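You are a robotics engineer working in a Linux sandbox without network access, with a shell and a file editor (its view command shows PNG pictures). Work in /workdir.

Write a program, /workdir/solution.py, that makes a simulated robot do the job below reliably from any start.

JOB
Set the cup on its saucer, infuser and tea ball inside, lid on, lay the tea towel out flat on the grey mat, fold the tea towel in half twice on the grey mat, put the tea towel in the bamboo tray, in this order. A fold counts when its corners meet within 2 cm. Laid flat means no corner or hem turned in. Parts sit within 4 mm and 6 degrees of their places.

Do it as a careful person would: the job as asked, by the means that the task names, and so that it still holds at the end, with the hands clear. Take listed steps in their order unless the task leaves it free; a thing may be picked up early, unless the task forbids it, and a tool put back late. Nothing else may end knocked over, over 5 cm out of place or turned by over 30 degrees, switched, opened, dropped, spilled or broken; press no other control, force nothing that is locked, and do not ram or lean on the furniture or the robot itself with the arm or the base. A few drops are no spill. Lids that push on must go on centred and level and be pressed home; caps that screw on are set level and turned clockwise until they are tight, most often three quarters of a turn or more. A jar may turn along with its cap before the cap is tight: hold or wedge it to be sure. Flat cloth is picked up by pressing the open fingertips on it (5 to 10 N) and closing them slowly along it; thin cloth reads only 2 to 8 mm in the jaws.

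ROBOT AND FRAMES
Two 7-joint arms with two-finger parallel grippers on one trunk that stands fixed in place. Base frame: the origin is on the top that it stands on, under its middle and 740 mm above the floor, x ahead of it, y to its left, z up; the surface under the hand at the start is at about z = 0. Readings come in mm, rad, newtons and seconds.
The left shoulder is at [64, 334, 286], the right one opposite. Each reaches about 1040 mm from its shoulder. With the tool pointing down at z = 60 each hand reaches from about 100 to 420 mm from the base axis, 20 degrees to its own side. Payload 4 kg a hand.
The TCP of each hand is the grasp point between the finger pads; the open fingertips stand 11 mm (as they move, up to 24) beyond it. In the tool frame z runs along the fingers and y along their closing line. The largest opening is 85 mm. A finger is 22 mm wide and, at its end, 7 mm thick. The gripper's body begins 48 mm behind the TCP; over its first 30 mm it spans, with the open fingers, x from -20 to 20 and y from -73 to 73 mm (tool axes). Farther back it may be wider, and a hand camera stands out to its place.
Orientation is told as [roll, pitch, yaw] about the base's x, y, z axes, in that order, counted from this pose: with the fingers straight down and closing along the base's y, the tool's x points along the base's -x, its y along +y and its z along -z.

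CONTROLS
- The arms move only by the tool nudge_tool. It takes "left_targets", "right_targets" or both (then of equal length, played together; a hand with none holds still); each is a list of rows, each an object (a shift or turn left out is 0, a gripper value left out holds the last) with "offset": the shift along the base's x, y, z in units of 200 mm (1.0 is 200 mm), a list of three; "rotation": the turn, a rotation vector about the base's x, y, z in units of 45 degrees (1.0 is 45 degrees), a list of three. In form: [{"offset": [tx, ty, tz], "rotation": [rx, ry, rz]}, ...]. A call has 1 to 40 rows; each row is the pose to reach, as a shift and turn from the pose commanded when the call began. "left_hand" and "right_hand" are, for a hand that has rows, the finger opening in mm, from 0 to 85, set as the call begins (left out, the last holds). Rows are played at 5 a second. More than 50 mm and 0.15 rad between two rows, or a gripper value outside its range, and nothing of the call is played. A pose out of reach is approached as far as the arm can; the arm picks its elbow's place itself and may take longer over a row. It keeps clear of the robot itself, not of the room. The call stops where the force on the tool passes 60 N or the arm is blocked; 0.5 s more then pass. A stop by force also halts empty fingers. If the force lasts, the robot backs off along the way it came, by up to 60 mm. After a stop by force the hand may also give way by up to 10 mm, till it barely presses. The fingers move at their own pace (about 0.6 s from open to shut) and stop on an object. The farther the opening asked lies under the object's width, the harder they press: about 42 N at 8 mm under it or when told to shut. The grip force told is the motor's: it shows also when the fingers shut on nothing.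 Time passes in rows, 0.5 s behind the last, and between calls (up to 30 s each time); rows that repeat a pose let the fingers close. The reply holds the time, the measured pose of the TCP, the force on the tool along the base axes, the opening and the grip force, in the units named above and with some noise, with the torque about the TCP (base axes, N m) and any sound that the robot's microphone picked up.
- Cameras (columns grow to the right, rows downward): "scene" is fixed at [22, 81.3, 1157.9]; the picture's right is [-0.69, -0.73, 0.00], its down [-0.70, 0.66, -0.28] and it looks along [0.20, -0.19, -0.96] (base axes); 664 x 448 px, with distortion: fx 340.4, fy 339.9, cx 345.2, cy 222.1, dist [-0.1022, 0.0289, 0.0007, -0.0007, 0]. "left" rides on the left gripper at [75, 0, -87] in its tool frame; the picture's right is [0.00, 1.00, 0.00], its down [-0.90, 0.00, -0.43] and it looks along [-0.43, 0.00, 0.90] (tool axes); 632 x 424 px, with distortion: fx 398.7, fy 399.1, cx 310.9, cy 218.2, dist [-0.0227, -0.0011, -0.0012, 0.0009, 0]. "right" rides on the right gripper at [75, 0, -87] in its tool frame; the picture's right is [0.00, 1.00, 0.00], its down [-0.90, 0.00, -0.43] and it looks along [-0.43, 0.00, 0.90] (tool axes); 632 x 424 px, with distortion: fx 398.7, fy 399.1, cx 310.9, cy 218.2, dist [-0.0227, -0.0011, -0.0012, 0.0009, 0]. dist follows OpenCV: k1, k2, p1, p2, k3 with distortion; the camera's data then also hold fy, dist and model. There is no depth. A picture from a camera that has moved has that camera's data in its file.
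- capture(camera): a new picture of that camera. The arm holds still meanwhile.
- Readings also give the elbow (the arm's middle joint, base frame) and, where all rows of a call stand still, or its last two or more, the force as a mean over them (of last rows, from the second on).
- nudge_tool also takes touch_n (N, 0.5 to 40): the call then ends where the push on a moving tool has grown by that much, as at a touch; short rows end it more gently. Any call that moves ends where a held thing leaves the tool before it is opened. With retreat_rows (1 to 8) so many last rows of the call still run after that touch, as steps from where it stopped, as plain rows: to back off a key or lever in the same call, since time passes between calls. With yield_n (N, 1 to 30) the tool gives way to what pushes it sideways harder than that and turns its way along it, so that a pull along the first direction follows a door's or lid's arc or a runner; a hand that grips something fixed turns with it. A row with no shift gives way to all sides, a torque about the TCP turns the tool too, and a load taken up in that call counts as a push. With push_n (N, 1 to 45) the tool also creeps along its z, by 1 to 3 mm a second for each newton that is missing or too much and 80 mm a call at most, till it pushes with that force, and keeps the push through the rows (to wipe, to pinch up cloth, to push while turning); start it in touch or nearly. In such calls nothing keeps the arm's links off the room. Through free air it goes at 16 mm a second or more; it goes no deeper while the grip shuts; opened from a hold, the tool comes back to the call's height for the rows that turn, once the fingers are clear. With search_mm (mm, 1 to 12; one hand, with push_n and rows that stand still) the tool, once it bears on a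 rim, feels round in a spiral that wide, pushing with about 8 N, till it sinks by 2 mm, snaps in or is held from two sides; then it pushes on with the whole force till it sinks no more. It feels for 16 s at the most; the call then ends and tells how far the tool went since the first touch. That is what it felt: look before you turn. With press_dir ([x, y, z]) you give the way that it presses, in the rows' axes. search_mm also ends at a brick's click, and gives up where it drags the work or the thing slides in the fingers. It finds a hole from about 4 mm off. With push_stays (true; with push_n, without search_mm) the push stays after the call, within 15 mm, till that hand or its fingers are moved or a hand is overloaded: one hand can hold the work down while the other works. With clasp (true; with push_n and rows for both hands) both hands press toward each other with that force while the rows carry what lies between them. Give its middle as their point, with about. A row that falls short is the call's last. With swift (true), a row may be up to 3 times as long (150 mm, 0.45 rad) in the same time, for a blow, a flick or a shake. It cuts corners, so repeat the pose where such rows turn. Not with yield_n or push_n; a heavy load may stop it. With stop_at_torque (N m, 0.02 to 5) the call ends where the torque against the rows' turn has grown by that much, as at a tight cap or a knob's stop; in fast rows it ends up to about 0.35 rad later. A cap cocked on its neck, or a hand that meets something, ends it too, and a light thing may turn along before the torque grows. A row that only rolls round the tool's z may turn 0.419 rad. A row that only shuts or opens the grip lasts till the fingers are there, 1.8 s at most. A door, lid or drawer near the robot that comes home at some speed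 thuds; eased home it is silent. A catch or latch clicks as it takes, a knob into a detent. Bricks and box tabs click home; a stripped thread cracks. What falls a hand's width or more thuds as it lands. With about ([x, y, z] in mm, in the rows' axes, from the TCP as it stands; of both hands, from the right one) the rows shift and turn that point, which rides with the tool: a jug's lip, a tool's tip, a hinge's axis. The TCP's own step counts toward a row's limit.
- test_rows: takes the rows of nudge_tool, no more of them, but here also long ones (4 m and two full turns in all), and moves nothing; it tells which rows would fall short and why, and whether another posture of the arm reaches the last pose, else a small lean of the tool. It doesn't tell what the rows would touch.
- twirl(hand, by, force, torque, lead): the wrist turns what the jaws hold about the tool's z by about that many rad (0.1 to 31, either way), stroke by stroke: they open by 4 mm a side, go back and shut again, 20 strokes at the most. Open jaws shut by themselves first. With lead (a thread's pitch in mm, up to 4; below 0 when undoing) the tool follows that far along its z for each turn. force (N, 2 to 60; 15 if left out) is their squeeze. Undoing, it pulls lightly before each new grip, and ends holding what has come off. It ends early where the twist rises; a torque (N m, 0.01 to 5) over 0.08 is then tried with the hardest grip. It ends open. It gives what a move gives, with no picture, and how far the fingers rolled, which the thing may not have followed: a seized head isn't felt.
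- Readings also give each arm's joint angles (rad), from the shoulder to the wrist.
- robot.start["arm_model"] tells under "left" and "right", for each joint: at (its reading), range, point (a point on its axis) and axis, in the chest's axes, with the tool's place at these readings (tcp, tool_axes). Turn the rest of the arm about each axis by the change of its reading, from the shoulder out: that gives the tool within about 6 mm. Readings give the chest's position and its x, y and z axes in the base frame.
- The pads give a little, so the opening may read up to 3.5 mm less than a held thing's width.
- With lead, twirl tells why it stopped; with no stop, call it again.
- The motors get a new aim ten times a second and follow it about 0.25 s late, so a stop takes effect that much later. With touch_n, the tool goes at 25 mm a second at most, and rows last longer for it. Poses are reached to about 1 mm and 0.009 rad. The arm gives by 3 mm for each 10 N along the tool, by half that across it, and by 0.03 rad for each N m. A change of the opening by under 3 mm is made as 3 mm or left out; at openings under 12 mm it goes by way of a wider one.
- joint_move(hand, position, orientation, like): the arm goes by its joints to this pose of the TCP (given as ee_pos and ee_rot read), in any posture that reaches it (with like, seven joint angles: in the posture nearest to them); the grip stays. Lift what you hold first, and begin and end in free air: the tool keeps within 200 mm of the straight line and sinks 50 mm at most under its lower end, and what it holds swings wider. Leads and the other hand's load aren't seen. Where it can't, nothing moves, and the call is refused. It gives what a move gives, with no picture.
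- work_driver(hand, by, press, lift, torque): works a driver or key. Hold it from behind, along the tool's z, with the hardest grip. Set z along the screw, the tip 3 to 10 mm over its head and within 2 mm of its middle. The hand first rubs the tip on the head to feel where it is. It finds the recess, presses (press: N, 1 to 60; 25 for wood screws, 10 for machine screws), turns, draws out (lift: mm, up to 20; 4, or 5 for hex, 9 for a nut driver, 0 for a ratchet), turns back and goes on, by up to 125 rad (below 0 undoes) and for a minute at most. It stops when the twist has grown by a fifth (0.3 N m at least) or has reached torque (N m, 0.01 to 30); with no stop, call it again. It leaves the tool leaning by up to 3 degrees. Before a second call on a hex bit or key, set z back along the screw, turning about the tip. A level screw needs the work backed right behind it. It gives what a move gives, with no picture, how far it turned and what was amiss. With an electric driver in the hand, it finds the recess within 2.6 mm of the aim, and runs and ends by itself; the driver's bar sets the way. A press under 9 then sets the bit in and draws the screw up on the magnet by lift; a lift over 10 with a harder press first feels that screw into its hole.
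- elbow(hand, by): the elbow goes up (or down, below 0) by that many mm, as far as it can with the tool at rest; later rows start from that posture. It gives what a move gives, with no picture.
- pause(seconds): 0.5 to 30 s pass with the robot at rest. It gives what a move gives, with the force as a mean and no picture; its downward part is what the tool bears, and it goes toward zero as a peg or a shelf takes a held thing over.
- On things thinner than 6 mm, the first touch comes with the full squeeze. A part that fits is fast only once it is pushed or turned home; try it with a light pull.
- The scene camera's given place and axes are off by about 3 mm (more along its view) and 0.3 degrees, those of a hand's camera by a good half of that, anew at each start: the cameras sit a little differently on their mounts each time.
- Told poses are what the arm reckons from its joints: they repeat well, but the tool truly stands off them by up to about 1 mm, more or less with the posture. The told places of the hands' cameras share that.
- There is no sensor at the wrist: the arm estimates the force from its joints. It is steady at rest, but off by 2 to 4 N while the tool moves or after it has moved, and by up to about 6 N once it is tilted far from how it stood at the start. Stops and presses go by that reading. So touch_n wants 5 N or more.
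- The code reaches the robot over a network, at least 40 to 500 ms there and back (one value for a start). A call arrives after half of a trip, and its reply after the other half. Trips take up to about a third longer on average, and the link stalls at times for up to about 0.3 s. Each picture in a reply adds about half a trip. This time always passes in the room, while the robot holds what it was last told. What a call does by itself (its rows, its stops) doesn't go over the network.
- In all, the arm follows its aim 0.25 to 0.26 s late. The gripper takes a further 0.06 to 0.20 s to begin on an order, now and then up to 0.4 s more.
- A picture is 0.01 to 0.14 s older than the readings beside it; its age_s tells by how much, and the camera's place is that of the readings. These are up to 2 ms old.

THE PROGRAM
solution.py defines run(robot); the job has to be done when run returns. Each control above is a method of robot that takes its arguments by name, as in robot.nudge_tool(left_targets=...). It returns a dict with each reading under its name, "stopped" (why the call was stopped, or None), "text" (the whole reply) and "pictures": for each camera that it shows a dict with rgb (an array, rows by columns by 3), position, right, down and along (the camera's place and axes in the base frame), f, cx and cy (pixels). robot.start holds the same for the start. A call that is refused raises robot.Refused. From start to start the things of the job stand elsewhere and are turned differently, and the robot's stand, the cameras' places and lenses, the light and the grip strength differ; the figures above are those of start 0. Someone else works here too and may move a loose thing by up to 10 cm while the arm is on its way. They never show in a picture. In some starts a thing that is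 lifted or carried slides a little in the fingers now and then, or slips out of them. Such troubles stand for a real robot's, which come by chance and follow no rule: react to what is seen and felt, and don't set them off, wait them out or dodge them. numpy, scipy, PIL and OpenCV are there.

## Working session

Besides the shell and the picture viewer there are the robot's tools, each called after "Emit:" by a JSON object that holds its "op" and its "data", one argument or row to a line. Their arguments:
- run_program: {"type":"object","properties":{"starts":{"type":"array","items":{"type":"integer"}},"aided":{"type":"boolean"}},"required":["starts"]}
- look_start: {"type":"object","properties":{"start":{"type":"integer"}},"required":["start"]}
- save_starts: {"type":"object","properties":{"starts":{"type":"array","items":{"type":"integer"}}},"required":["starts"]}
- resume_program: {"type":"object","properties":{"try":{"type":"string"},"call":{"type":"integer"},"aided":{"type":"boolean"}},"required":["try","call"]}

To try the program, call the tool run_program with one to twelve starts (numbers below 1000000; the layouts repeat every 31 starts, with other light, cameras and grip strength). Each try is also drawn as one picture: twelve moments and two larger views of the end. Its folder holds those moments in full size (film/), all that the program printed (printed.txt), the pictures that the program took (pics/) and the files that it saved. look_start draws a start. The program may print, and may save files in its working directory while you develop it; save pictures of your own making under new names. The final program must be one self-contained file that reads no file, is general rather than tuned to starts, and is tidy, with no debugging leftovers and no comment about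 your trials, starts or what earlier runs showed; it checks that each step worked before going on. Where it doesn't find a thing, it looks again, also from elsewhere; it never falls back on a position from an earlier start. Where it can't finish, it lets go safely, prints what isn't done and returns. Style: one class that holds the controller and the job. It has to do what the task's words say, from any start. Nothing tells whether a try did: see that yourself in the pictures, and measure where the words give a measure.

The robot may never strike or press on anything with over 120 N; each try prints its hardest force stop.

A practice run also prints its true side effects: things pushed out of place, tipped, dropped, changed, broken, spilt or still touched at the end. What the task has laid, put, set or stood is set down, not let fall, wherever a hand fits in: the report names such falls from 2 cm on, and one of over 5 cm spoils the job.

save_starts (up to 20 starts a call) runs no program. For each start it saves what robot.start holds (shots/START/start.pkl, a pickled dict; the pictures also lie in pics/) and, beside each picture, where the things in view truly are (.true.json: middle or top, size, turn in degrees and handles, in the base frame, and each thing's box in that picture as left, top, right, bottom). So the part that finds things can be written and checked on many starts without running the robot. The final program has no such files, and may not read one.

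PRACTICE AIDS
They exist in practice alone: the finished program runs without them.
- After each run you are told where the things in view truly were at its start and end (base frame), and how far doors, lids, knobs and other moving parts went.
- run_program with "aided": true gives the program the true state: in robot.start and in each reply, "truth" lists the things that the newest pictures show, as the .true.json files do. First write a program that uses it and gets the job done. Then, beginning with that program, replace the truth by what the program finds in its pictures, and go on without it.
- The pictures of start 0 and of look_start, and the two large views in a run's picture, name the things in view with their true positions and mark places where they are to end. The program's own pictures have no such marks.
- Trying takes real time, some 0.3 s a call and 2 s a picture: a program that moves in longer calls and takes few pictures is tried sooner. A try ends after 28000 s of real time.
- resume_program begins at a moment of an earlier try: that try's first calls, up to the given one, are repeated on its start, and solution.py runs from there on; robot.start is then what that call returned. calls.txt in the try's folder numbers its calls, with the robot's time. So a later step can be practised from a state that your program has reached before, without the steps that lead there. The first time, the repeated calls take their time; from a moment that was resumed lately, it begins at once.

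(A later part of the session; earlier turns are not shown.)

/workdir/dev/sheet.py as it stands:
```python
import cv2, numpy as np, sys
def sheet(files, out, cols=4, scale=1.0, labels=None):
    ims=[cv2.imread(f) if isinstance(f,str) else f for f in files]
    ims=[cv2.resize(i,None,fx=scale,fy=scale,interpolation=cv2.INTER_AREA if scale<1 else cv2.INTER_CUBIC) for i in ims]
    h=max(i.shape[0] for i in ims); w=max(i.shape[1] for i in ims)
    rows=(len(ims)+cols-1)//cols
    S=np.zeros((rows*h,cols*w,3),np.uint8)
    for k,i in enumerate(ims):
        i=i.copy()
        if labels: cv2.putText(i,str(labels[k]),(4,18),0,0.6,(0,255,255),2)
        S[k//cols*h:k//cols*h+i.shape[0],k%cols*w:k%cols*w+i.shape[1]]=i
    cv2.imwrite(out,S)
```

```bash
cd /workdir/dev; cat p_see.py p_tea.py; cat brief.py
```

```text
    # --------------------------------------------------------------- seeing things

    def likeness(self, tones, hue):
        """How well tones fit a hue, however deep or pale it shows, from 0 to 1."""
        depth = np.hypot(*hue)
        if depth == 0:
            return np.exp(-(tones[..., :2] ** 2).sum(-1) / 0.11 ** 2)
        along, aside = tones[..., :2] @ hue / depth, self.cross(tones, np.array(hue)) / depth
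        return np.clip(2 * along / depth - 0.3, 0, 1) * np.exp(-(aside / 0.11) ** 2)

    def find_rectangle(self, pictures, likeness, size, top):
        """The block of that size whose border best fits a likeness of tones, or None."""
        scale, band, votes = 2.5, 12, 0.0
        for picture in pictures:
            tones, seen, origin = self.top_view(picture, "tones", WORK + top * UP, 720, scale)
            votes = votes + seen * (likeness(tones) - 0.5)
        votes = np.clip(votes, -0.5, 0.5).astype(np.float32)
        reach = int((np.hypot(*size) / 2 + band) / scale)
        x, y = np.meshgrid(*[np.arange(-reach, reach + 1) * scale] * 2)

        def match(yaw):
            beyond = self.outside(self.block([0, 0], yaw, np.array(size) / 2, 14, top), np.stack([x, y, 0 * x], -1))
            kernel = -np.clip(beyond / scale, -1, 1) * (np.abs(beyond) < band)
            _, score, _, place = cv2.minMaxLoc(cv2.filter2D(votes, -1, 2 * kernel / np.abs(kernel).sum(),
                                                            borderType=cv2.BORDER_CONSTANT))
            return score, yaw, place

        yaw = max(map(match, range(0, 90 if size[0] == size[1] else 180, 5)))[1]
        score, yaw, place = max(map(match, yaw + np.arange(-3, 3.1, 0.5)))
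        return self.block(origin[:2] + scale * np.array(place), yaw, np.array(size) / 2, 14, top) if score > 0.3 else None

    def find_tray(self, pictures):
        return self.find_rectangle(pictures, lambda tones: self.likeness(tones, BAMBOO), (240, 240), 28)

    def outline_match(self, picture, part, places, blur):
        """How well a part's outlines show in the picture, for each place [x, y, z of its top, tilt].

        The tilt, in radians, is about the picture's right; blur is how far off an edge may be, in mm.
        """
        ways = np.array([self.heading(angle) for angle in np.arange(0, 360, 7.5)])
        middle, points, normals = places[:, :3].mean(0), [], []
        for radius, height, rounding in part["edges"]:
            ring = radius * ways + (height - part["height"]) * UP
            normal = np.cross(np.cross(UP, ways), picture["position"] - middle - ring)
            normal /= np.linalg.norm(normal, axis=1, keepdims=True)
            points.append(ring + rounding * normal)
            normals.append(np.sign(rounding) * normal)
        points, normals = np.concatenate(points), np.concatenate(normals)
        points = places[:, None, :3] + points + places[:, 3, None, None] * np.cross(picture["right"], points)
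        inner, outer = (self.sample(picture["tones"], self.project(picture, points + side * blur * normals))
                        for side in (-1, 1))
        step = (inner - outer) @ np.r_[2 * self.unit(np.array(part["hue"])), part["bright"]]
        seen = self.sample(picture["seen"], self.project(picture, points))
        return (seen * self.likeness(inner, part["hue"]) * np.tanh(np.maximum(step, 0) / 0.4)).mean(1)

    def see_part(self, picture, name, near, reach, loose=False):
        """Where a part of the tea set shows within reach of a place of its foot: (foot, tilt, match).

        Only a loose part, one in the fingers, may be tilted.
        """
        part = PARTS[name]
        x, y = (axis.ravel() for axis in np.meshgrid(*[np.arange(-reach, reach + 1, 2 + reach / 150)] * 2))
        places = np.r_[near + part["height"] * UP, 0] + np.c_[x, y, 0 * x, 0 * x]
        chunks = np.array_split(places, 1 + len(places) // 2000)
        best = places[np.argmax(np.concatenate([self.outline_match(picture, part, chunk, 2.2) for chunk in chunks]))]
        ray = best[:3] - picture["position"]
        pixel = np.linalg.norm(ray) / picture["f"]
        places = best + self.random.normal(size=(500, 4)) * [1.5, 1.5, 1.5, 0.04 * loose]
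        places[:, :3] += self.random.normal(size=(500, 1)) * 4 * self.unit(ray)
        for blur in np.geomspace(2.0, 1.2 * pixel, 9):
            match = self.outline_match(picture, part, places, blur)
            elite = places[np.argsort(match)[-50:]]
            best = elite.mean(0)
            places = best + self.random.normal(size=(300, 50)) @ (elite - best) * 1.15 / np.sqrt(50)
        turned = np.cross(picture["right"], UP) * best[3]
        return best[:3] - part["height"] * (UP + turned), np.degrees(best[3]), match.max()

    def on_stack(self, name):
        return name in self.feet and self.feet[name][2] > TRAY_FLOOR

    def spot_part(self, picture, name, near, reach, least):
        """The foot of a standing part, if it shows at least that well. A part on the stack keeps its height."""
        foot, _, match = self.see_part(picture, name, near, reach)
        if match < least:
            return None
        floor = near[2] if self.on_stack(name) else TRAY_FLOOR * (self.outside(self.tea_tray, foot) < 0)
        ray = foot + PARTS[name]["edges"][0][1] * UP - picture["position"]
        return foot + ray * (floor - foot[2]) / ray[2]

    # ---------------------------------------------------------- finding the things

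    def survey_table(self):
        """Look over the table, from other places if need be, for the mat and the two trays."""
        pictures = []
        for shift in ELSEWHERE:
            pictures += [self.look(hand, point + shift, *view) for hand, point, *view in VIEWS]
            self.mat = self.find_rectangle(pictures, lambda tones: self.likeness(tones, GREY), (860, 540), 0)
            self.tea_tray = self.find_rectangle(pictures, lambda tones: np.clip(-0.6 - 2 * tones[..., 2], 0, 1), (200, 200), 14)
            self.tray = self.find_tray(pictures)
            if self.mat and self.tea_tray and self.tray:
                return
        raise Trouble("the mat and the trays are not all to be seen")

    def find_parts(self):
        """Find the saucer and the parts that are not on it yet, looking round the tea tray for as long as one is missing."""
        missing = [name for name in PARTS if not self.on_stack(name)]
        for shift in (*ELSEWHERE, [200, -200, 0]):
            middle = self.tea_tray["centre"] + [-40, -70, 0] + shift
            picture = self.look("left", middle, 165, 440)
            for name in missing[:]:
                least = 0.2 if name == "saucer" else 0.4
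                foot = self.spot_part(picture, name, middle + TRAY_FLOOR * UP, 270, least)
                if foot is not None:
                    self.note_place(name, foot)
                    missing.remove(name)
            if not missing:
                return
        raise Trouble(f"the {missing[0]} is not to be seen standing")

    def note_place(self, name, foot):
        """Keep where a part stands; the saucer and what is stacked on it move together."""
        stack = ["saucer", *filter(self.on_stack, ORDER)]
        if name in stack and name in self.feet:
            shift = (foot - self.feet[name]) * [1, 1, 0]
            self.feet.update({other: self.feet[other] + shift for other in stack})
        else:
            self.feet[name] = foot

    def plan_site(self):
        """Choose where the towel is to lie: at the mat's far edge, midway between the tea set and the bamboo tray."""
        self.across = self.heading(self.mat["yaw"])
        self.across *= np.sign(self.across @ (self.tray["centre"] - self.tea_tray["centre"]))
        self.along = np.cross(UP, self.across)
        far = self.mat["centre"] + (self.mat["half"][1] - LONG / 2 - 16) * self.along
        x, y = np.meshgrid(*[np.linspace(-1, 1, 25)] * 2)
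        cloth = far + np.c_[x.ravel(), y.ravel()] * [SHORT / 2, LONG / 2] @ [self.across, self.along]
        shift = max(range(-200, 201, 4), key=lambda shift: min(
            self.outside(thing, cloth + shift * self.across).min() for thing in self.obstacles()))
        self.site = far + shift * self.across

    # ------------------------------------------------------------------ the tea set

    def grasp_pose(self, name):
        """The left hand's pose on a part, as upright as reach allows and clear of all else there and at the saucer."""
        part, others, choices = PARTS[name], self.obstacles(name), []
        height, width = part["grip"]
        for yaw, pitch in product(range(120, 226, 15), range(10, 31, 2)):
            lift = (height + 11 * np.sin(np.radians(pitch))) * UP
            poses = [self.make_pose("left", foot + lift, yaw, pitch) for foot in (self.feet[name], self.seat(name))]
            room = min(self.clearance(poses[0], width + 20, [thing for thing in others if thing is not self.tea_tray]),
                       self.clearance(poses[1], width + 20, self.fixtures), 12)
            if all(self.in_reach("left", pose) and self.twist("left", pose) < 320 for pose in poses):
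                choices.append((pitch + abs(yaw - 165) / 10 - 2 * room, poses[0]))
        if not choices:
            raise Trouble(f"the {name} is out of reach")
        return min(choices, key=lambda choice: choice[0])[1]

    def seat(self, name):
        """Where a part's foot belongs."""
        base, height, _ = PARTS[name]["seat"]
        return self.feet[base] + height * UP

    def way_over(self, goal, name, hang):
        """Waypoints that keep the left hand, and a part whose foot hangs that far under it, low but clear."""
        start, others = self.pose("left"), self.obstacles(name)
        path = np.linspace(start, goal, 3 + int(self.gap(start, goal) / 25))
        berth = min(150, *np.hypot(*path[[0, -1], :2].T))
        path[:, :2] *= np.maximum(berth / np.hypot(*path[:, :2].T), 1)[:, None]
        for pose in path:
            under = [thing["top"] for thing in others[len(self.fixtures):]
                     if self.outside(thing, pose[:3]) < PARTS[name]["radius"] + 55]
            pose[2] = max(under, default=0) + hang + 12
        path[-1] = goal
        path[:-1, 2] = np.maximum(path[:-1, 2], path[1:, 2])
        return [self.raised("left", path[0, 2]), *path[1:]]

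    def pick_up(self, name):
        """Grip a part, after a last look from just above it. Returns its foot's place from the fingertips."""
        part = PARTS[name]
        height, width = part["grip"]
        for _ in range(4):
            grasp, expected = self.grasp_pose(name), self.feet[name]
            hover = self.shifted(grasp, (part["height"] + 28 - height) * UP)
            travel = max(145, hover[2]) * UP
            self.go({"left": [self.raised("left", travel[2]), self.shifted(hover, travel - hover[2] * UP), hover]},
                    opening=width + 20)
            foot = self.spot_part(self.capture("left"), name, expected, 30, 0.25)
            if foot is None:
                del self.feet[name]
                self.find_parts()
                continue
            self.feet[name] = foot
            if self.gap(foot, expected) > 10:
                continue
            grasp, hover = (self.shifted(pose, foot - expected) for pose in (grasp, hover))
            self.go({"left": self.shifted(hover, -15 * UP)}, rigid=True)
            self.move({"left": grasp}, step=8, rigid=True, touch_n=6)
            if self.pose("left")[2] < grasp[2] + 3:
                self.grip(["left"], 0, hold=1)
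                if abs(self.width("left") - width) < 4.5:
                    self.holding.add("left")
                    return foot - self.pose("left")[:3]
            self.release(name)
        raise Trouble(f"the {name} cannot be gripped")

    def release(self, name):
        self.grip(["left"], PARTS[name]["grip"][1] + 18)
        self.holding.discard("left")
        self.move({"left": self.shifted(self.pose("left"), 45 * UP)})

    def line_up(self, name, offset):
        """See the held part and its base in one picture; returns the hand's pose that seats it, and the new offset."""
        base, height, _ = PARTS[name]["seat"]
        if abs(self.width("left") - PARTS[name]["grip"][1]) > 5:
            raise Trouble(f"the {name} slipped out")
        picture, pose = self.capture("left"), self.pose("left")
        target, _, match = self.see_part(picture, base, self.feet[base], 25)
        if match < 0.1:
            raise Trouble(f"the {base} is not where it was")
        foot, tilt, match = self.see_part(picture, name, pose[:3] + offset, 10, name in ("cup", "infuser"))
        if match < 0.12:
            raise Trouble(f"the {name} sits badly in the fingers")
        self.note_place(base, np.r_[target[:2], self.feet[base][2]])
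        offset = Rotation.from_rotvec(-tilt * picture["right"], degrees=True).apply(foot - pose[:3])
        return np.r_[target + height * UP - offset, pose[3], pose[4] + tilt, pose[5]], offset

    def set_down(self, name, offset):
        """Carry the held part over its base and lower it until it is felt to sit."""
        base, height, slack = PARTS[name]["seat"]
        rise = PARTS[base]["height"] - height
        seated = np.r_[self.seat(name) - offset, self.pose("left")[3:]]
        self.go({"left": self.way_over(self.shifted(seated, (rise + 26) * UP), name, -offset[2])}, step=28, rigid=True)
        for _ in range(3):
            seated, offset = self.line_up(name, offset)
            aim = self.shifted(seated, 0.8 * self.heading(seated[3]))
            self.go({"left": [self.shifted(aim, (rise + above) * UP) for above in (20, 7)]}, step=15, rigid=True)
            if slack is None:
                # The fingers do not fit into the infuser: they stop at its rim.
                self.move({"left": self.shifted(aim, (rise - PARTS[name]["grip"][0]) * UP)}, step=4, rigid=True, touch_n=5)
                return self.release(name)
            self.move({"left": self.shifted(aim, -5 * UP)}, step=4, rigid=True, touch_n=5)
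            if self.pose("left")[2] < seated[2] + slack:
                return self.release(name)
            self.go({"left": self.shifted(self.pose("left"), (seated[2] + rise + 26 - self.pose("left")[2]) * UP)},
                    step=10, rigid=True)
        raise Trouble(f"the {name} does not go onto the {base}")

    def put_back(self, name, offset):
        """Stand a part that is still in the fingers where it was picked up."""
        if self.width("left") > PARTS[name]["grip"][1] - 8:
            back = np.r_[self.feet[name] - offset, self.pose("left")[3:]]
            self.move({"left": self.way_over(self.shifted(back, 20 * UP), name, -offset[2])}, step=28)
            self.move({"left": self.shifted(back, -6 * UP)}, step=4, touch_n=5)
        self.release(name)

    def check_stack(self):
        """Look from above at the stack, and strike off the parts at its top that are not in their places.

        One that stands there askew is taken up from there again; one that is gone is looked for.
        """
        picture = self.look("left", self.feet["saucer"] * [1, 1, 0] + 70 * UP, 165, 240)
        saucer = self.spot_part(picture, "saucer", self.feet["saucer"], 110, 0.15)
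        if saucer is not None:
            self.note_place("saucer", saucer)
        while self.stacked:
            name = self.stacked[-1]
            seat, play = self.seat(name), 15 if name == "ball" else 3.5
            foot, _, match = self.see_part(picture, name, seat, 25)
            if match > (0.5 if name == "lid" else 0.25) and abs(foot[2] - seat[2]) < play + 7:
                ray = foot + PARTS[name]["edges"][0][1] * UP - picture["position"]
                self.feet[name] = foot + ray * (seat[2] - foot[2]) / ray[2]
                if self.gap(foot, seat) > play:
                    self.note(f"the {self.stacked.pop()} sits askew")
                break
            self.note(f"the {self.stacked.pop()} is not in its place")
            del self.feet[name]
        if saucer is None or len(self.feet) < len(PARTS):
            self.find_parts()

    def assemble(self):
        """Stack the parts in their order; one that does not go in is put back and gripped anew."""
        self.find_parts()
        for _ in range(3 * len(ORDER)):
            name = ORDER[len(self.stacked)]
            offset = self.pick_up(name)
            try:
                self.set_down(name, offset)
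                self.feet[name] = self.seat(name)
                self.stacked.append(name)
            except Trouble as trouble:
                self.note(trouble)
                self.put_back(name, offset)
            self.check_stack()
            if len(self.stacked) == len(ORDER):
                return
        raise Trouble(f"the {ORDER[len(self.stacked)]} does not stay in its place")
import sys,glob,re
for d in sorted(glob.glob(f'/workdir/runs/{sys.argv[1]}*'),key=lambda d:int(d.split('start')[-1])):
    out=[]
    go=False
    for l in open(d+'/log.txt'):
        l=l.rstrip(); go|=l.startswith('site')
        m=re.match(r'#(\d+) cap (left|right) \[\[.*\]\] ([\d.]+)',l)
        if m:
            if go: out.append(f'#{m[1]}:{float(m[3])*100:.0f}')
        elif l.startswith('>> '):
            w=l.split(); k={'drag_by_corner':'DRAG','lay_by_diagonal':'diag','smooth_out':'smooth','fold_once':'FOLD1','fold_again':'FOLD2','lay_in_tray':'TRAY','search_towel':'search'}.get(w[1])
            if w[1]=='lay_by_hem': k=('S' if float(w[2])<300 else 'L')+w[2][:3]
            if w[1]=='take_open_hem': k='far' if w[2]=='1' else 'near'
            if w[1]=='catch_flap': k='catch'+w[2][0].upper()
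            if w[1]=='variant': k='('+w[2]+')'
            if w[1]=='lay_for_next_corner': k=('D' if float(w[2])>360 else 'L')+w[2][:3]
            if k: out.append(k)
        elif l.startswith('!!'): out.append(l.replace('trouble ','')[:60])
        elif 'FELL SHORT' in l: out.append('SHORT!')
        elif 'leant' in l or 'passed' in l or 'blocked' in l: out.append('HIT!'+l.split()[0])
        elif 'FLAT? True' in l: out.append('OK')
        elif '   TRUE' in l: out.append('spread='+l.split()[3])
        elif l.startswith(('real','DONE','Traceback')): out.append(l[:12])
    print(d.split('start')[-1]+':',' '.join(out))
```

```bash
cd /workdir/dev; ls -lt --time-style=+%H:%M x?.py y?.py e?.py | head -40; for f in x3.py x4.py x5.py x6.py; do echo "== $f"; head -c 1800 $f; done; ls old
```

```text
-rw-r--r-- 1 agent agent  1125 02:49 xx.py
-rw-r--r-- 1 agent agent   249 02:49 xg.py
-rw-r--r-- 1 agent agent  2817 02:38 xi.py
-rw-r--r-- 1 agent agent  2942 02:30 xh.py
-rw-r--r-- 1 agent agent  1186 01:36 e4.py
-rw-r--r-- 1 agent agent   679 01:28 e3.py
-rw-r--r-- 1 agent agent  6244 01:27 e2.py
-rw-r--r-- 1 agent agent  1261 01:18 xw.py
-rw-r--r-- 1 agent agent  3199 00:59 e1.py
-rw-r--r-- 1 agent agent  1718 00:56 xt.py
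-rw-r--r-- 1 agent agent  1443 00:19 xf.py
-rw-r--r-- 1 agent agent  4540 00:09 xe.py
-rw-r--r-- 1 agent agent  2155 00:01 xd.py
-rw-r--r-- 1 agent agent   262 22:47 xc.py
-rw-r--r-- 1 agent agent  1214 22:43 xb.py
-rw-r--r-- 1 agent agent  1633 22:36 xa.py
-rw-r--r-- 1 agent agent  2287 22:29 x9.py
-rw-r--r-- 1 agent agent  1488 21:35 x8.py
-rw-r--r-- 1 agent agent  3330 20:48 e7.py
-rw-r--r-- 1 agent agent 13986 20:47 e6.py
-rw-r--r-- 1 agent agent  8280 20:27 x7.py
-rw-r--r-- 1 agent agent  2149 19:41 x6.py
-rw-r--r-- 1 agent agent   757 19:26 y3.py
-rw-r--r-- 1 agent agent  2530 19:13 y2.py
-rw-r--r-- 1 agent agent  1831 19:03 y1.py
-rw-r--r-- 1 agent agent  2847 18:55 x5.py
-rw-r--r-- 1 agent agent  1788 18:34 x4.py
-rw-r--r-- 1 agent agent   454 17:43 x1.py
-rw-r--r-- 1 agent agent   497 17:43 ed.py
-rw-r--r-- 1 agent agent  1412 16:09 x3.py
-rw-r--r-- 1 agent agent  1919 13:33 x2.py
-rw-r--r-- 1 agent agent   924 12:22 e5.py
== x3.py
def look(s):
    t=s.survey_towel(); x=s.things['tea towel']; print([UV(c).round().astype(int).tolist() for c in x['own_corners']],x['lies_open'],x['top_z'],'area %.3f'%(t['area']/108000),[round(float(p['score']),2) for p in t['tips']]); return t
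def experiment(s):
    s.truth_site(); U,V=s.across,s.along
    W,ins,mode=variant([(36,15,0),(30,11,1)])
    t=look(s); c=sorted(sorted([UV(p['point']) for p in t['tips']],key=lambda p:-p[1])[:2],key=lambda p:p[0])
    poses={'left':P(s,'left',WW(c[0][0]+14,c[0][1]-ins),135,0),'right':P(s,'right',WW(c[1][0]-14,c[1][1]-ins),135,0)}
    s.pinch(poses,W); w=s.pair_station()[2]; print(w,s.width('left'),s.width('right'))
    S=UV(s.site); e=128-180+16
    st=lambda v,z:s.station(WW(S[0],v,z),U,w-2)
    print(s.move(s.pair_path([st(300,200),st(340,365),st(410,365),st(410,325)]),hold=1),cs(s))
    print(s.move(s.pair_path([st(280,290),st(e+45,35),st(e,4)]),step=35),cs(s))
    s.grip(HANDS,W); s.holding=set()
    if mode==1: s.move({h:s.shifted(s.pose(h),-50*V) for h in HANDS},step=12)
    s.move({h:s.shifted(s.pose(h),50*UP) for h in HANDS}); print(cs(s))
    if mode==0:
        p={h:s.pose(h) for h in HANDS}; at=lambda t,z:{h:np.r_[p[h][:3]*[1,1,0]+t*V+z*UP,p[h][3],0,0] for h in HANDS}
        path=lambda *st:{h:[x[h] for x in st] for h in HANDS}
        s.move(path(at(40,40),at(40,3)),opening=0); s.move(path(at(-35,3),at(-30,45)),step=15)
    look(s)
== x4.py
def cs(s):
    s.capture('scene'); x=s.things['tea towel']; return [UV(c).round().astype(int).tolist() for c in x['own_corners']],x['lies_open'],x['top_z']
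def variant(options):
    f='/workdir/dev/counter'; n=int(open(f).read()); open(f,'w').write(str(n+1)); v=options[n%len(options)]; print('variant',v); return v
def close(s,hand,p,yaw,d=260,pitch=-10):
    o=OTHER[hand]
    s.move({o:s.retire(o)})
    s.move({hand:[s.raised(hand,120),s.view_pose(hand,p,yaw,d,pitch)]},opening=85); s.capture(hand)
def experiment(s):
    s.truth_site(); U,V=s.across,s.along
    c=cs(s); print(c); c=sorted(sorted(c[0],key=lambda p:p[1])[:2])
    L,R=[WW(p[0],p[1]) for p in c]
    # single-layer try on the cocked near hem
    poses={'left':s.table_pose('left',L+6*V+14*U,135,0),'right':s.table_pose('right',R+6*V-14*U,135,0)}
    s.go({h:s.shifted(p,150*UP) for h,p in poses.items()},opening=37)
    s.go({h:s.shifted(p,12*UP) for h,p in poses.items()})
    s.move({h:s.shifted(p,-10*UP) for h,p in poses.items()},step=5,rigid=True,touch_n=6)
    s.capture('right')
    s.grip(['right'],0,hold=1,push_n=8); s.capture('right'); s.grip(['left'],0,hold=1,push_n=8); print(s.width('left'),s.width('right'),cs(s))
    s.holding={'left','right'}
    s.move({h:s.shifted(s.pose(h),40*UP) for h in HANDS},step=20); s.capture('right'); print(cs(s))
    s.move({h:s.shifted(s.pose(h),160*UP+60*V) for h in HANDS},step=30); print(s.pull_taut()); s.capture('right'); s.capture('left'); print(cs(s))
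    s.move({h:s.shifted(s.pose(h),-180*UP-60*V) for h in HANDS},step=30); s.capture('right'); print(cs(s))
    s.grip(HANDS,37); s.capture('right'); print(cs(s)); s.holding=set()
    s.move({h:s.shifted(s.pose(h),60*UP) for h in HANDS}); print(cs(s))
    close(s,'right',(L+R)/2+60*U,170,300,-25); print(cs(s))
== x5.py
def fold_a(s,towel,bias=0):
    middle, across, along, _ = s.frame(towel)
    corners, poses = s.corners(towel), {}
    for hand, side, hem in zip(HANDS, (1, -1), (corners[[0,3]], corners[[1,2]])):
        point = hem.mean(0) + 12 * side * across + bias * along
        poses[hand] = [pose for pose in s.pinch_poses(hand, point, along) if s.heading(pose[3]) @ across < 0][0]
    s.pinch(poses); print('w',s.width('left'),s.width('right'))
    width=s.pair_station()[2]
    s.carry(s.pair_path([s.station(s.site_point(0,v,z),s.across,width) for v,z in ((0,110),(60,200),(265,190),(265,165))]),step=30,hold=2)
    log(cs(s))
    s.go(s.pair_path([s.station(s.site_point(0,v,z),s.across,width) for v,z in ((150,137),(10,16),(-5,7))]),step=25)
    s.let_go(HANDS,30)
    t=s.survey_towel(s.site_point(0,85),470,6); print(spread3(s),s.frame(t)[3]); return t
def fold_b(s,sheet,lift=90,dist=146,zl=24,lean=35,bias=0,W=50,end=-115,deep=24):
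    middle, across, along, size = s.frame(sheet)
    yaw = s.azimuth(along) + 180
    side = sheet["outline"][np.abs((sheet["outline"] - middle) @ across) < 20]
    spine = middle + ((side - middle) @ along).min() * along + bias * across
    right = s.table_pose("right", spine + 8 * along, yaw, -10)
    left = s.make_pose("left", spine + dist * along + zl * UP, yaw, 12)
    s.pinch({"right": right})
    s.carry({"right": s.shifted(right, lift * UP)}, step=20)
    s.go({"left": s.view_pose('left',spine+110*along+50*UP,135+180-40,260,35)},opening=85); s.capture('left')
    s.go({"left": [s.shifted(left, 130 * UP + 70 * along), s.shifted(left, 55 * UP), left]}, opening=W)
    s.capture('left'); print(cs(s))
    s.holding.add("left")
    s.grip(["left"], 0, hold=1); print('w',s.width('left'),s.width('right'),cs(s)); s.capture('left')
    half=(np.sqrt((dist-== x6.py
def fold_b(s,sheet,lift=90,dist=133,zl=None,pitch=20,lean=35,bias=0,W=75,end=-115,deep=41,span=152,gap=0):
    middle, across, along, size = s.frame(sheet)
    yaw = s.azimuth(along) + 180
    side = sheet["outline"][np.abs((sheet["outline"] - middle) @ across) < 20]
    spine = middle + ((side - middle) @ along).min() * along + bias * across
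    right = s.table_pose("right", spine + 8 * along, yaw, -10)
    left = s.table_pose("left", spine + dist * along, yaw, pitch); left[2]+=3 if zl is None else zl
    s.pinch({"right": right})
    s.carry({"right": s.shifted(right, lift * UP)}, step=20)
    s.go({"left": [s.shifted(left, 130 * UP + 70 * along), s.shifted(left, 55 * UP+20*along), left]}, opening=W)
    s.capture('left'); print(cs(s))
    s.holding.add("left")
    s.grip(["left"], gap, hold=1); print('w',s.width('left'),s.width('right'),cs(s)); s.capture('left')
    half=span/2; line=s.site_point(0,(spine-s.site)@s.along+8+half)
    def course(*places):
        return {"left": [np.r_[line + half * s.along + (ahead + deep * laid) * s.across + (height - deep * (1 - laid)) * UP, left[3], 12, lean * roll] for ahead, height, laid, roll in places],
                "right": [np.r_[line - half * s.along + ahead * s.across + height * UP, right[3], -10, lean * roll] for ahead, height, laid, roll in places]}
    s.carry(course(((spine - s.site) @ s.across, 160, 0, 0), (130, 158, 0, .5)), step=30, hold=3); print(cs(s)); s.capture('left')
    s.carry(course((100, 118, 0,.5), (30, 105, 0,.7), (-40, 65, 0.5,1), (end+15, 20, 1,1), (end, 11, 1,1)), step=20); print(cs(s)); s.capture('left')
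    s.let_go(HANDS, 20)
    t=s.survey_towel(line + (end+75) * s.across+30*s.along, 340, 10); print(spread3(s),s.frame(t)[3],s.things['tea towel']['top_z']); return t
def experiment(s):
    s.truth055
056
057
065
066
082
088
096
101
109
120
harness.py
p_cloth.py
p_clothvis.py
p_geom.py
p_head.py
```

```bash
cd /workdir/dev; for d in 055 057 066; do echo "=== $d"; sed -n '/def fold_once/,/def lay_in_tray/p' old/$d/p_cloth.py | head -90; done; grep -n "^def \|^#" e6.py e7.py x7.py x2.py | head -60
```

```text
=== 055
=== 057
=== 066
e6.py:4:# The towel: its sides''','''ORDER = ("cup", "infuser", "ball", "lid")
e6.py:6:# The towel: its sides''')
e7.py:33:def experiment(s):
x7.py:1:def finish(s,way,yaw):
x7.py:4:def to_tray(s, stack, inside=10, W=40, off=0, end=55):
x7.py:18:def experiment(s):
x7.py:22:def by_middle(s, stack, turn=0, W=85, du=0, dv=0):
x7.py:37:def experiment(s):
x7.py:41:def by_two(s, stack, W=46, inside=18, near=22, far=38, spread=18):
x7.py:64:def experiment(s):
x7.py:68:def slide(s,stack,goal,turn):
x7.py:75:def tow(s, stack, inside=7, W=32, z=48, end=70):
x7.py:88:def experiment(s):
x7.py:94:def tow_apex(s, stack, inside=14, W=46, z=48):
x7.py:114:def experiment(s):
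x2.py:1:def tc(s):
x2.py:3:def order(s,c):
x2.py:5:def side(s,hand,p,yaw,d=200,pitch=25):
x2.py:7:def experiment(s):
```

```bash
cd /workdir/dev; ls old/055 old/057 old/066 old/082; grep -n "    def " old/066/p_cloth.py | tail -15; sed -n '/def fold(/,/def lay_in/p;/def fold_towel/,+60p' old/066/p_cloth.py | head -120; cat x2.py
```

```text
old/055:
harness.py
p_cloth.py
p_clothvis.py
p_geom.py
p_head.py

old/057:
harness.py
p_cloth.py
p_clothvis.py
p_geom.py
p_head.py

old/066:
p_cloth.py
p_clothvis.py
p_geom.py
p_head.py
p_see.py
p_tea.py

old/082:
harness.py
p_cloth.py
p_clothvis.py
p_geom.py
p_head.py
p_see.py
p_tea.py
165:    def lay_for_next_corner(self, width):
175:    def stretch_and_lay(self):
190:    def hems(self, towel):
204:    def best_hem_hold(self, towel):
221:    def drag_by_corner(self, towel):
239:    def second_corner(self, hand):
265:    def lies_flat(self, towel, tolerance):
278:    def spread_towel(self, towel):
303:    def check_fold(self, towel, wanted):
312:    def fold_lengthwise(self, towel):
325:        def course(*places):
334:    def fold_crosswise(self, strip):
354:        def course(*places):
367:    def put_in_tray(self, stack):
377:        def course(*places):
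def tc(s):
    s.capture('scene'); c=np.array(s.things['tea towel']['own_corners'],float); return c
def order(s,c):
    u=np.array([UV(p) for p in c]); i=np.argsort(u[:,1]); lo=sorted(i[:2],key=lambda k:u[k,0]); hi=sorted(i[2:],key=lambda k:u[k,0]); return c[lo],c[hi]
def side(s,hand,p,yaw,d=200,pitch=25):
    s.move({hand:[s.raised(hand,120),s.view_pose(hand,p,yaw,d,pitch)]},opening=85); s.capture(hand)
def experiment(s):
    s.truth_site()
    lo,hi=order(s,tc(s))
    s.move({'left':s.retire('left')})
    # stroke right corner outward
    d=s.unit(0.5*s.across-s.along); p=lo[1]*[1,1,0]
    yaw=s.make_pose('right',p,s.azimuth(d)+90+180)[3]
    P=lambda t,z: np.r_[p+t*d+z*UP,yaw,0,0]
    s.go({'right':[P(-45,60),P(-45,4)]},opening=0)
    s.go({'right':[P(25,3),P(25,60)]},step=15)
    s.move({'right':s.retire('right')})
    d=s.unit(-0.3*s.across-s.along); p=lo[0]*[1,1,0]
    yaw=s.make_pose('left',p,135)[3]
    s.go({'left':[P(-45,160),P(-45,4)]},opening=0)
    s.go({'left':[P(12,3),P(8,25),P(-30,60)]},step=15)
    s.survey_towel()
    lo,hi=order(s,tc(s))
    # fold 1
    a=s.unit((lo[1]-lo[0])*[1,1,0]); n=np.cross(UP,a)
    poses={h:s.make_pose(h,(c+sg*14*a+17*n)*[1,1,0],s.azimuth(a)+180) for h,c,sg in zip(HANDS,lo,(1,-1))}
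    s.pinch(poses,36)
    lo2,hi=order(s,tc(s))
    st={h:s.pose(h) for h in HANDS}
    def at(h,k,f,z): 
        e=hi[k]*[1,1,0]+(1-2*k)*14*a-20*n; q=st[h].copy(); q[:3]=q[:3]*[1,1,0]*(1-f)+f*e+z*UP; return q
    s.go({h:[at(h,k,f,z) for f,z in((.08,50),(.3,110),(.5,125),(.7,95),(.88,45))] for k,h in enumerate(HANDS)},step=30)
    s.capture('left'); s.capture('right')
    s.go({h:[at(h,k,1,8)] for k,h in enumerate(HANDS)},step=15)
    s.capture('left'); s.capture('right')
    s.grip(HANDS,38); s.capture('left'); s.capture('right')
    s.holding=set(); s.move({h:s.shifted(s.pose(h),70*UP) for h in HANDS}); s.capture('left'); s.capture('right')
    s.survey_towel()
```

```bash
cd /workdir/runs; ls | tail -45 | tr '\n' ' '; echo; for d in 100_*; do echo "== $d"; grep -h "TRUE\|variant" $d/log.txt; done; for d in 12[0-6]_*; do echo "== $d"; grep -h "TRUE" $d/log.txt; done
```

```text
093_start35 094_start35 095_start35 096_start35 097_start1 098_start1 099_start1 100_start125 100_start127 100_start129 100_start131 100_start134 100_start136 100_start138 100_start142 100_start145 100_start148 100_start151 100_start153 101_start1 102_start1 103_start1 104_start1 105_start1 106_start1 107_start1 108_start1 109_start1 110_start1 111_start1 112_start1 113_start1 114_start1 115_start1 116_start1 117_start1 118_start1 119_start1 120_start1 121_start1 122_start1 123_start1 124_start1 125_start1 126_start1 
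== 100_start125
>> variant 22
   TRUE fold_once spread 12 [[-1, -6], [-1, -1], [3, 10]] 0.51 12.0
   TRUE fold_again spread 16 [[8, -5, -6, 3], [-4, 3, 0, 1], [1, 1, 1, 15]] 0.27 18.0
   TRUE turn_to_tray spread 17 [[7, -4, -6, 4], [-4, 4, 0, 0], [1, 1, 1, 15]] 0.27 17.0
   TRUE draw_into_tray spread 89 [[36, 8, -26, -18], [-30, -12, 14, 27], [52, 45, 5, 19]] 0.27 52.0
   TRUE fold_once spread 4 [[2, -1], [-2, 1], [2, 1]] 0.51 11.0
   TRUE fold_again spread 56 [[-4, -27, 11, 19], [9, 19, -14, -13], [1, 1, 3, 3]] 0.29 20.0
   TRUE turn_to_tray spread 57 [[-4, -26, 10, 20], [8, 20, -15, -13], [1, 1, 3, 3]] 0.29 21.0
   TRUE draw_into_tray spread 37 [[13, -15, 3, -1], [-16, -7, 5, 17], [20, 5, 12, 10]] 0.24 32.0
== 100_start127
>> variant 22
   TRUE fold_once spread 33 [[18, -18], [-4, -13], [27, 5]] 0.51 28.0
   TRUE fold_again spread 43 [[24, -5, -18, -2], [-10, -5, -6, 20], [1, 14, 10, 19]] 0.26 24.0
   TRUE turn_to_tray spread 43 [[24, -5, -18, 0], [-10, -5, -4, 19], [1, 14, 10, 18]] 0.27 24.0
   TRUE draw_into_tray spread 71 [[42, -11, -23, -8], [-23, -2, 0, 24], [22, 14, 7, 21]] 0.26 33.0
== 100_start129
>> variant 22
   TRUE fold_once spread 5 [[4, 2], [-1, 4], [2, 3]] 0.5 15.0
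   TRUE fold_again spread 29 [[16, -4, -7, -4], [-7, -1, 5, 2], [1, 1, 15, 14]] 0.26 19.0
   TRUE turn_to_tray spread 29 [[16, -4, -7, -5], [-7, 0, 5, 2], [1, 1, 15, 13]] 0.27 19.0
   TRUE draw_into_tray spread 86 [[34, 9, -21, -22], [-32, -26, 30, 29], [47, 49, 26, 28]] 0.25 49.0
== 100_start131
>> variant 22
   TRUE fold_once spread 15 [[-12, -8], [5, -5], [2, 12]] 0.5 15.0
== 100_start134
>> variant 17
   TRUE fold_once spread 8 [[-2, -6], [2, 2], [1, 4]] 0.5 10.0
   TRUE fold_again spread 15 [[7, -4, -7, 4], [-1, 3, -2, 0], [3, 2, 2, 10]] 0.26 16.0
   TRUE turn_to_tray spread 15 [[7, -4, -7, 5], [-2, 4, -1, -1], [3, 2, 2, 11]] 0.26 16.0
   TRUE draw_into_tray spread 32 [[13, 2, -11, -4], [-13, -4, 7, 9], [7, 16, 5, 15]] 0.26 30.0
== 100_start136
>> variant 17
   TRUE fold_once spread 4 [[1, -4], [1, 1], [1, 1]] 0.52 14.0
   TRUE fold_again spread 42 [[24, 2, -18, -8], [-5, 16, -5, -5], [3, 1, 4, 5]] 0.26 20.0
   TRUE turn_to_tray spread 40 [[23, 2, -17, -8], [-6, 17, -6, -5], [3, 1, 6, 7]] 0.26 19.0
   TRUE draw_into_tray spread 53 [[33, -5, -18, -10], [-9, -1, 4, 6], [18, 5, 23, 24]] 0.24 39.0
== 100_start138
>> variant 17
   TRUE fold_once spread 14 [[6, 4], [1, 2], [13, 2]] 0.51 14.0
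   TRUE fold_again spread 29 [[11, 15, -14, -12], [2, 0, 3, -5], [7, 15, 13, 23]] 0.26 25.0
   TRUE turn_to_tray spread 29 [[10, 15, -14, -11], [2, 0, 2, -5], [7, 16, 16, 27]] 0.25 27.0
   TRUE draw_into_tray spread 73 [[35, 14, -19, -30], [-18, -1, 9, 11], [5, 26, 5, 17]] 0.25 33.0
   TRUE fold_once spread 21 [[16, 4], [-1, -1], [13, 0]] 0.51 14.0
   TRUE fold_again spread 26 [[7, 10, -11, -6], [-5, 6, 0, -1], [1, 17, 19, 23]] 0.26 26.0
   TRUE turn_to_tray spread 24 [[5, 11, -11, -5], [-5, 6, 0, -1], [1, 16, 18, 22]] 0.25 26.0
   TRUE draw_into_tray spread 110 [[51, 27, -31, -48], [-21, -11, 8, 24], [25, 28, 5, 5]] 0.26 40.0
== 100_start142
>> variant 17
== 100_start145
>> variant 22
   TRUE fold_once spread 8 [[6, 1], [1, 1], [4, 8]] 0.52 13.0
   TRUE fold_again spread 62 [[43, -15, -18, -10], [0, -1, 4, -2], [8, 4, 2, 21]] 0.26 24.0
   TRUE turn_to_tray spread 58 [[40, -14, -17, -8], [-2, 0, 4, -1], [6, 6, 3, 22]] 0.26 22.0
   TRUE draw_into_tray spread 115 [[66, 2, -33, -35], [-22, -26, 16, 32], [28, 46, 5, 24]] 0.27 46.0
== 100_start148
>> variant 17
   TRUE fold_once spread 14 [[4, -4], [-1, 1], [10, 13]] 0.51 14.0
   TRUE fold_again spread 19 [[9, -2, -6, -1], [-2, -2, 4, 0], [1, 5, 7, 18]] 0.26 18.0
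   TRUE turn_to_tray spread 20 [[8, -2, -6, 0], [-1, -3, 4, 0], [1, 5, 7, 19]] 0.26 19.0
   TRUE draw_into_tray spread 29 [[8, -3, -6, 0], [-8, -5, 2, 11], [5, 10, 13, 25]] 0.25 31.0
== 100_start151
>> variant 22
   TRUE fold_once spread 20 [[11, -3], [0, 6], [16, 17]] 0.5 22.0
   TRUE fold_again spread 25 [[9, -5, -7, 3], [-5, 2, 6, -4], [1, 7, 8, 25]] 0.26 25.0
   TRUE turn_to_tray spread 22 [[8, -6, -5, 4], [-5, 2, 7, -4], [1, 5, 7, 23]] 0.26 23.0
   TRUE draw_into_tray spread 100 [[36, 18, -29, -25], [-38, -13, 29, 23], [42, 43, 5, 23]] 0.26 43.0
== 100_start153
>> variant 22
   TRUE fold_once spread 6 [[6, -1], [1, -1], [0, 2]] 0.53 10.0
   TRUE fold_again spread 27 [[11, 1, -11, -1], [-7, 8, -2, 0], [12, 18, 14, 35]] 0.26 35.0
   TRUE turn_to_tray spread 24 [[9, 1, -11, 1], [-5, 8, -2, -1], [13, 19, 14, 35]] 0.26 35.0
   TRUE draw_into_tray spread 90 [[45, 22, -30, -37], [-14, -16, 9, 20], [30, 25, 5, 20]] 0.27 32.0
== 120_start1
   TRUE fold_again spread 99 [[-35, -35, 28, 43], [23, 32, -25, -29], [7, 5, 1, 6]] 0.29 31.0
== 121_start1
   TRUE fold_again spread 122 [[-51, -41, 50, 43], [34, 37, -33, -38], [7, 7, 16, 5]] 0.31 30.0
== 122_start1
   TRUE fold_again spread 29 [[-14, -1, 6, 9], [5, -3, -15, 13], [2, 16, 3, 12]] 0.27 26.0
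   TRUE lay_in_tray spread 155 [[-45, 95, -10, -40], [16, -31, -30, 45], [5, 7, 1, 6]] 0.24 55.0
== 123_start1
   TRUE fold_again spread 78 [[-16, 3, 8, 6], [52, -9, -23, -20], [5, 1, 2, 1]] 0.25 37.0
== 124_start1
   TRUE fold2 spread 27 [[-3, -8, -1, 12], [4, 10, -6, -8], [2, 1, 2, 5]] 0.25 37.0
== 125_start1
   TRUE fold2 spread 25 [[0, 0, 6, -6], [11, -1, -13, 3], [1, 5, 1, 4]] 0.25 29.0
== 126_start1
   TRUE fold_again spread 110 [[-48, -40, 42, 46], [28, 28, -28, -29], [6, 7, 1, 2]] 0.29 29.0
```

```bash
cd /workdir/runs; cat 125_start1/printed.txt; echo; cat 122_start1/printed.txt; cat ../dev/mp.py ../dev/lastpics.py; ls 125_start1/pics
```

```text
variant {'W': 34, 'shift': 2, 'depth': (27, 20), 'pitch': (24, 14), 'hang': 105}
down [33.9, 33.6] at 396 T 146.0 147.0 B 146.0 151.0 v [286. 286. 283. 286.] 10.0 [395.8 261.1   5.8]
creased [2.4, 6.4] at 397 T 131.0 130.0 B 132.0 138.0 v [290. 286. 282. 289.] 19.0 [397.4 258.7   5.7]
undone [34.4, 33.9] at 397 T 140.0 144.0 B 141.0 150.0 v [291. 285. 281. 290.] 10.0 [397.1 259.5   4.9]
down [84.8, 85.1] at 395 T 138.0 146.0 B 139.0 152.0 v [291. 285. 281. 290.] 11.0 [395.1 261.3  -4.8]
40 [40.0, 41.6] at 396 T 118.0 123.0 B 119.0 131.0 v [290. 287. 284. 288.] 40.0 [395.6 262.9   4.9]
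31 [30.7, 29.1] at 395 T 114.0 119.0 B 114.0 126.0 v [288. 286. 284. 287.] 42.0 [395.4 263.4   6. ]
22 [21.1, 21.6] at 396 T 108.0 115.0 B 109.0 125.0 v [289. 286. 283. 288.] 44.0 [395.7 264.4   6.6]
14 [14.7, 14.7] at 397 T 106.0 111.0 B 108.0 121.0 v [288. 284. 281. 288.] 44.0 [397.  264.7   6.7]
0 [4.8, 8.8] at 396 T 100.0 106.0 B 105.0 118.0 v [289. 283. 279. 287.] 46.0 [396.3 264.6   7.5]
hang 33 l4.8 [328. 393. 101.] r8.0 [462. 392. 100.] [[312, 380, 1], [314, 414, -4], [319, 388, -20], [310, 391, -8]]
laid 35 l4.8 [330. 177.  15.] r7.7 [462. 180.  14.] [[310, 272, 1], [310, 283, 5], [315, 296, 1], [303, 279, 4]]
40 ('spread 25 3d 25', [[310, 272, 1], [309, 284, 5], [315, 296, 1], [303, 279, 4]]) [180.8 158.4]

between 16 l54.1 [396. 262.   6.] r54.1 [400. 130.   6.] [[268, 281, 1], [519, 280, 1], [532, 274, 1], [271, 281, 1]]
shut 24 l5.1 [397. 262.   7.] r4.0 [401. 132.   4.] [[293, 281, 2], [498, 276, 1], [512, 272, 1], [294, 280, 1]]
0 [5.1, 4.0] [24.2, 23.8]
hang 26 l5.1 [330. 394.  91.] r4.0 [460. 392.  88.] [[305, 375, -11], [317, 412, -15], [326, 392, -31], [327, 383, -15]]
laid 28 l5.1 [331. 162.  15.] r4.0 [462. 164.  12.] [[304, 260, 2], [317, 269, 17], [326, 281, 4], [327, 254, 13]]
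33 ('spread 28 3d 29', [[305, 261, 2], [317, 268, 16], [325, 280, 3], [327, 252, 12]]) [185.4 159.8]
shut 52 r10.4 [418. 200.   4.] [[349, 272, 5], [361, 268, 15], [373, 285, 4], [371, 258, 14]]
rim 54 r10.4 [614. 203.  58.] [[409, 215, 3], [552, 264, 21], [430, 250, 1], [438, 226, 10]]
in 56 r10.4 [714. 201.  20.] [[499, 241, 8], [651, 268, 7], [538, 285, 1], [501, 215, 9]]
open 65 r84.8 [724. 200.  -5.] [[500, 243, 5], [645, 274, 7], [540, 284, 1], [502, 214, 6]]
the fold came out crooked
70 ('spread 148 3d 148', [[500, 243, 5], [645, 274, 7], [540, 284, 1], [502, 214, 6]])
import sys,glob,cv2,numpy as np
# mp.py run,run,.. idx,idx,.. scale   (indices into the run's sorted pics, negative from the end)
rows=[]
for r in sys.argv[1].split(','):
    fs=sorted(glob.glob(f'/workdir/runs/{r}*/pics/*.png')); ims=[]
    for i in map(int,sys.argv[2].split(',')):
        im=cv2.imread(fs[i]); im=cv2.resize(im,(int(632*float(sys.argv[3])),int(424*float(sys.argv[3]))),interpolation=cv2.INTER_AREA)
        cv2.putText(im,r[:12]+' '+fs[i].split('/')[-1][:-4],(3,14),0,.5,(0,255,255),1); ims.append(im)
    rows.append(np.hstack(ims))
cv2.imwrite('o.png',np.vstack(rows))
import sys,glob
from sheet import sheet
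d=glob.glob(f'/workdir/runs/{sys.argv[1]}*')[0]; n=int(sys.argv[2])
fs=[f for f in sorted(glob.glob(d+'/pics/*.png')) if 'scene' not in f and '/000_' not in f][-n:]
sheet(fs,'o.png',int(sys.argv[3]) if len(sys.argv)>3 else 3,float(sys.argv[4]) if len(sys.argv)>4 else 0.8,[f.split('/')[-1][:-4] for f in fs])
096_left.json
096_left.png
097_left.json
097_left.png
104_left.json
104_left.png
106_left.json
106_left.png
110_left.json
110_left.png
115_left.json
115_left.png
122_left.json
122_left.png
124_left.json
124_left.png
126_left.json
126_left.png
129_left.json
129_left.png
131_left.json
131_left.png
133_left.json
133_left.png
136_left.json
136_left.png
141_left.json
141_left.png
```

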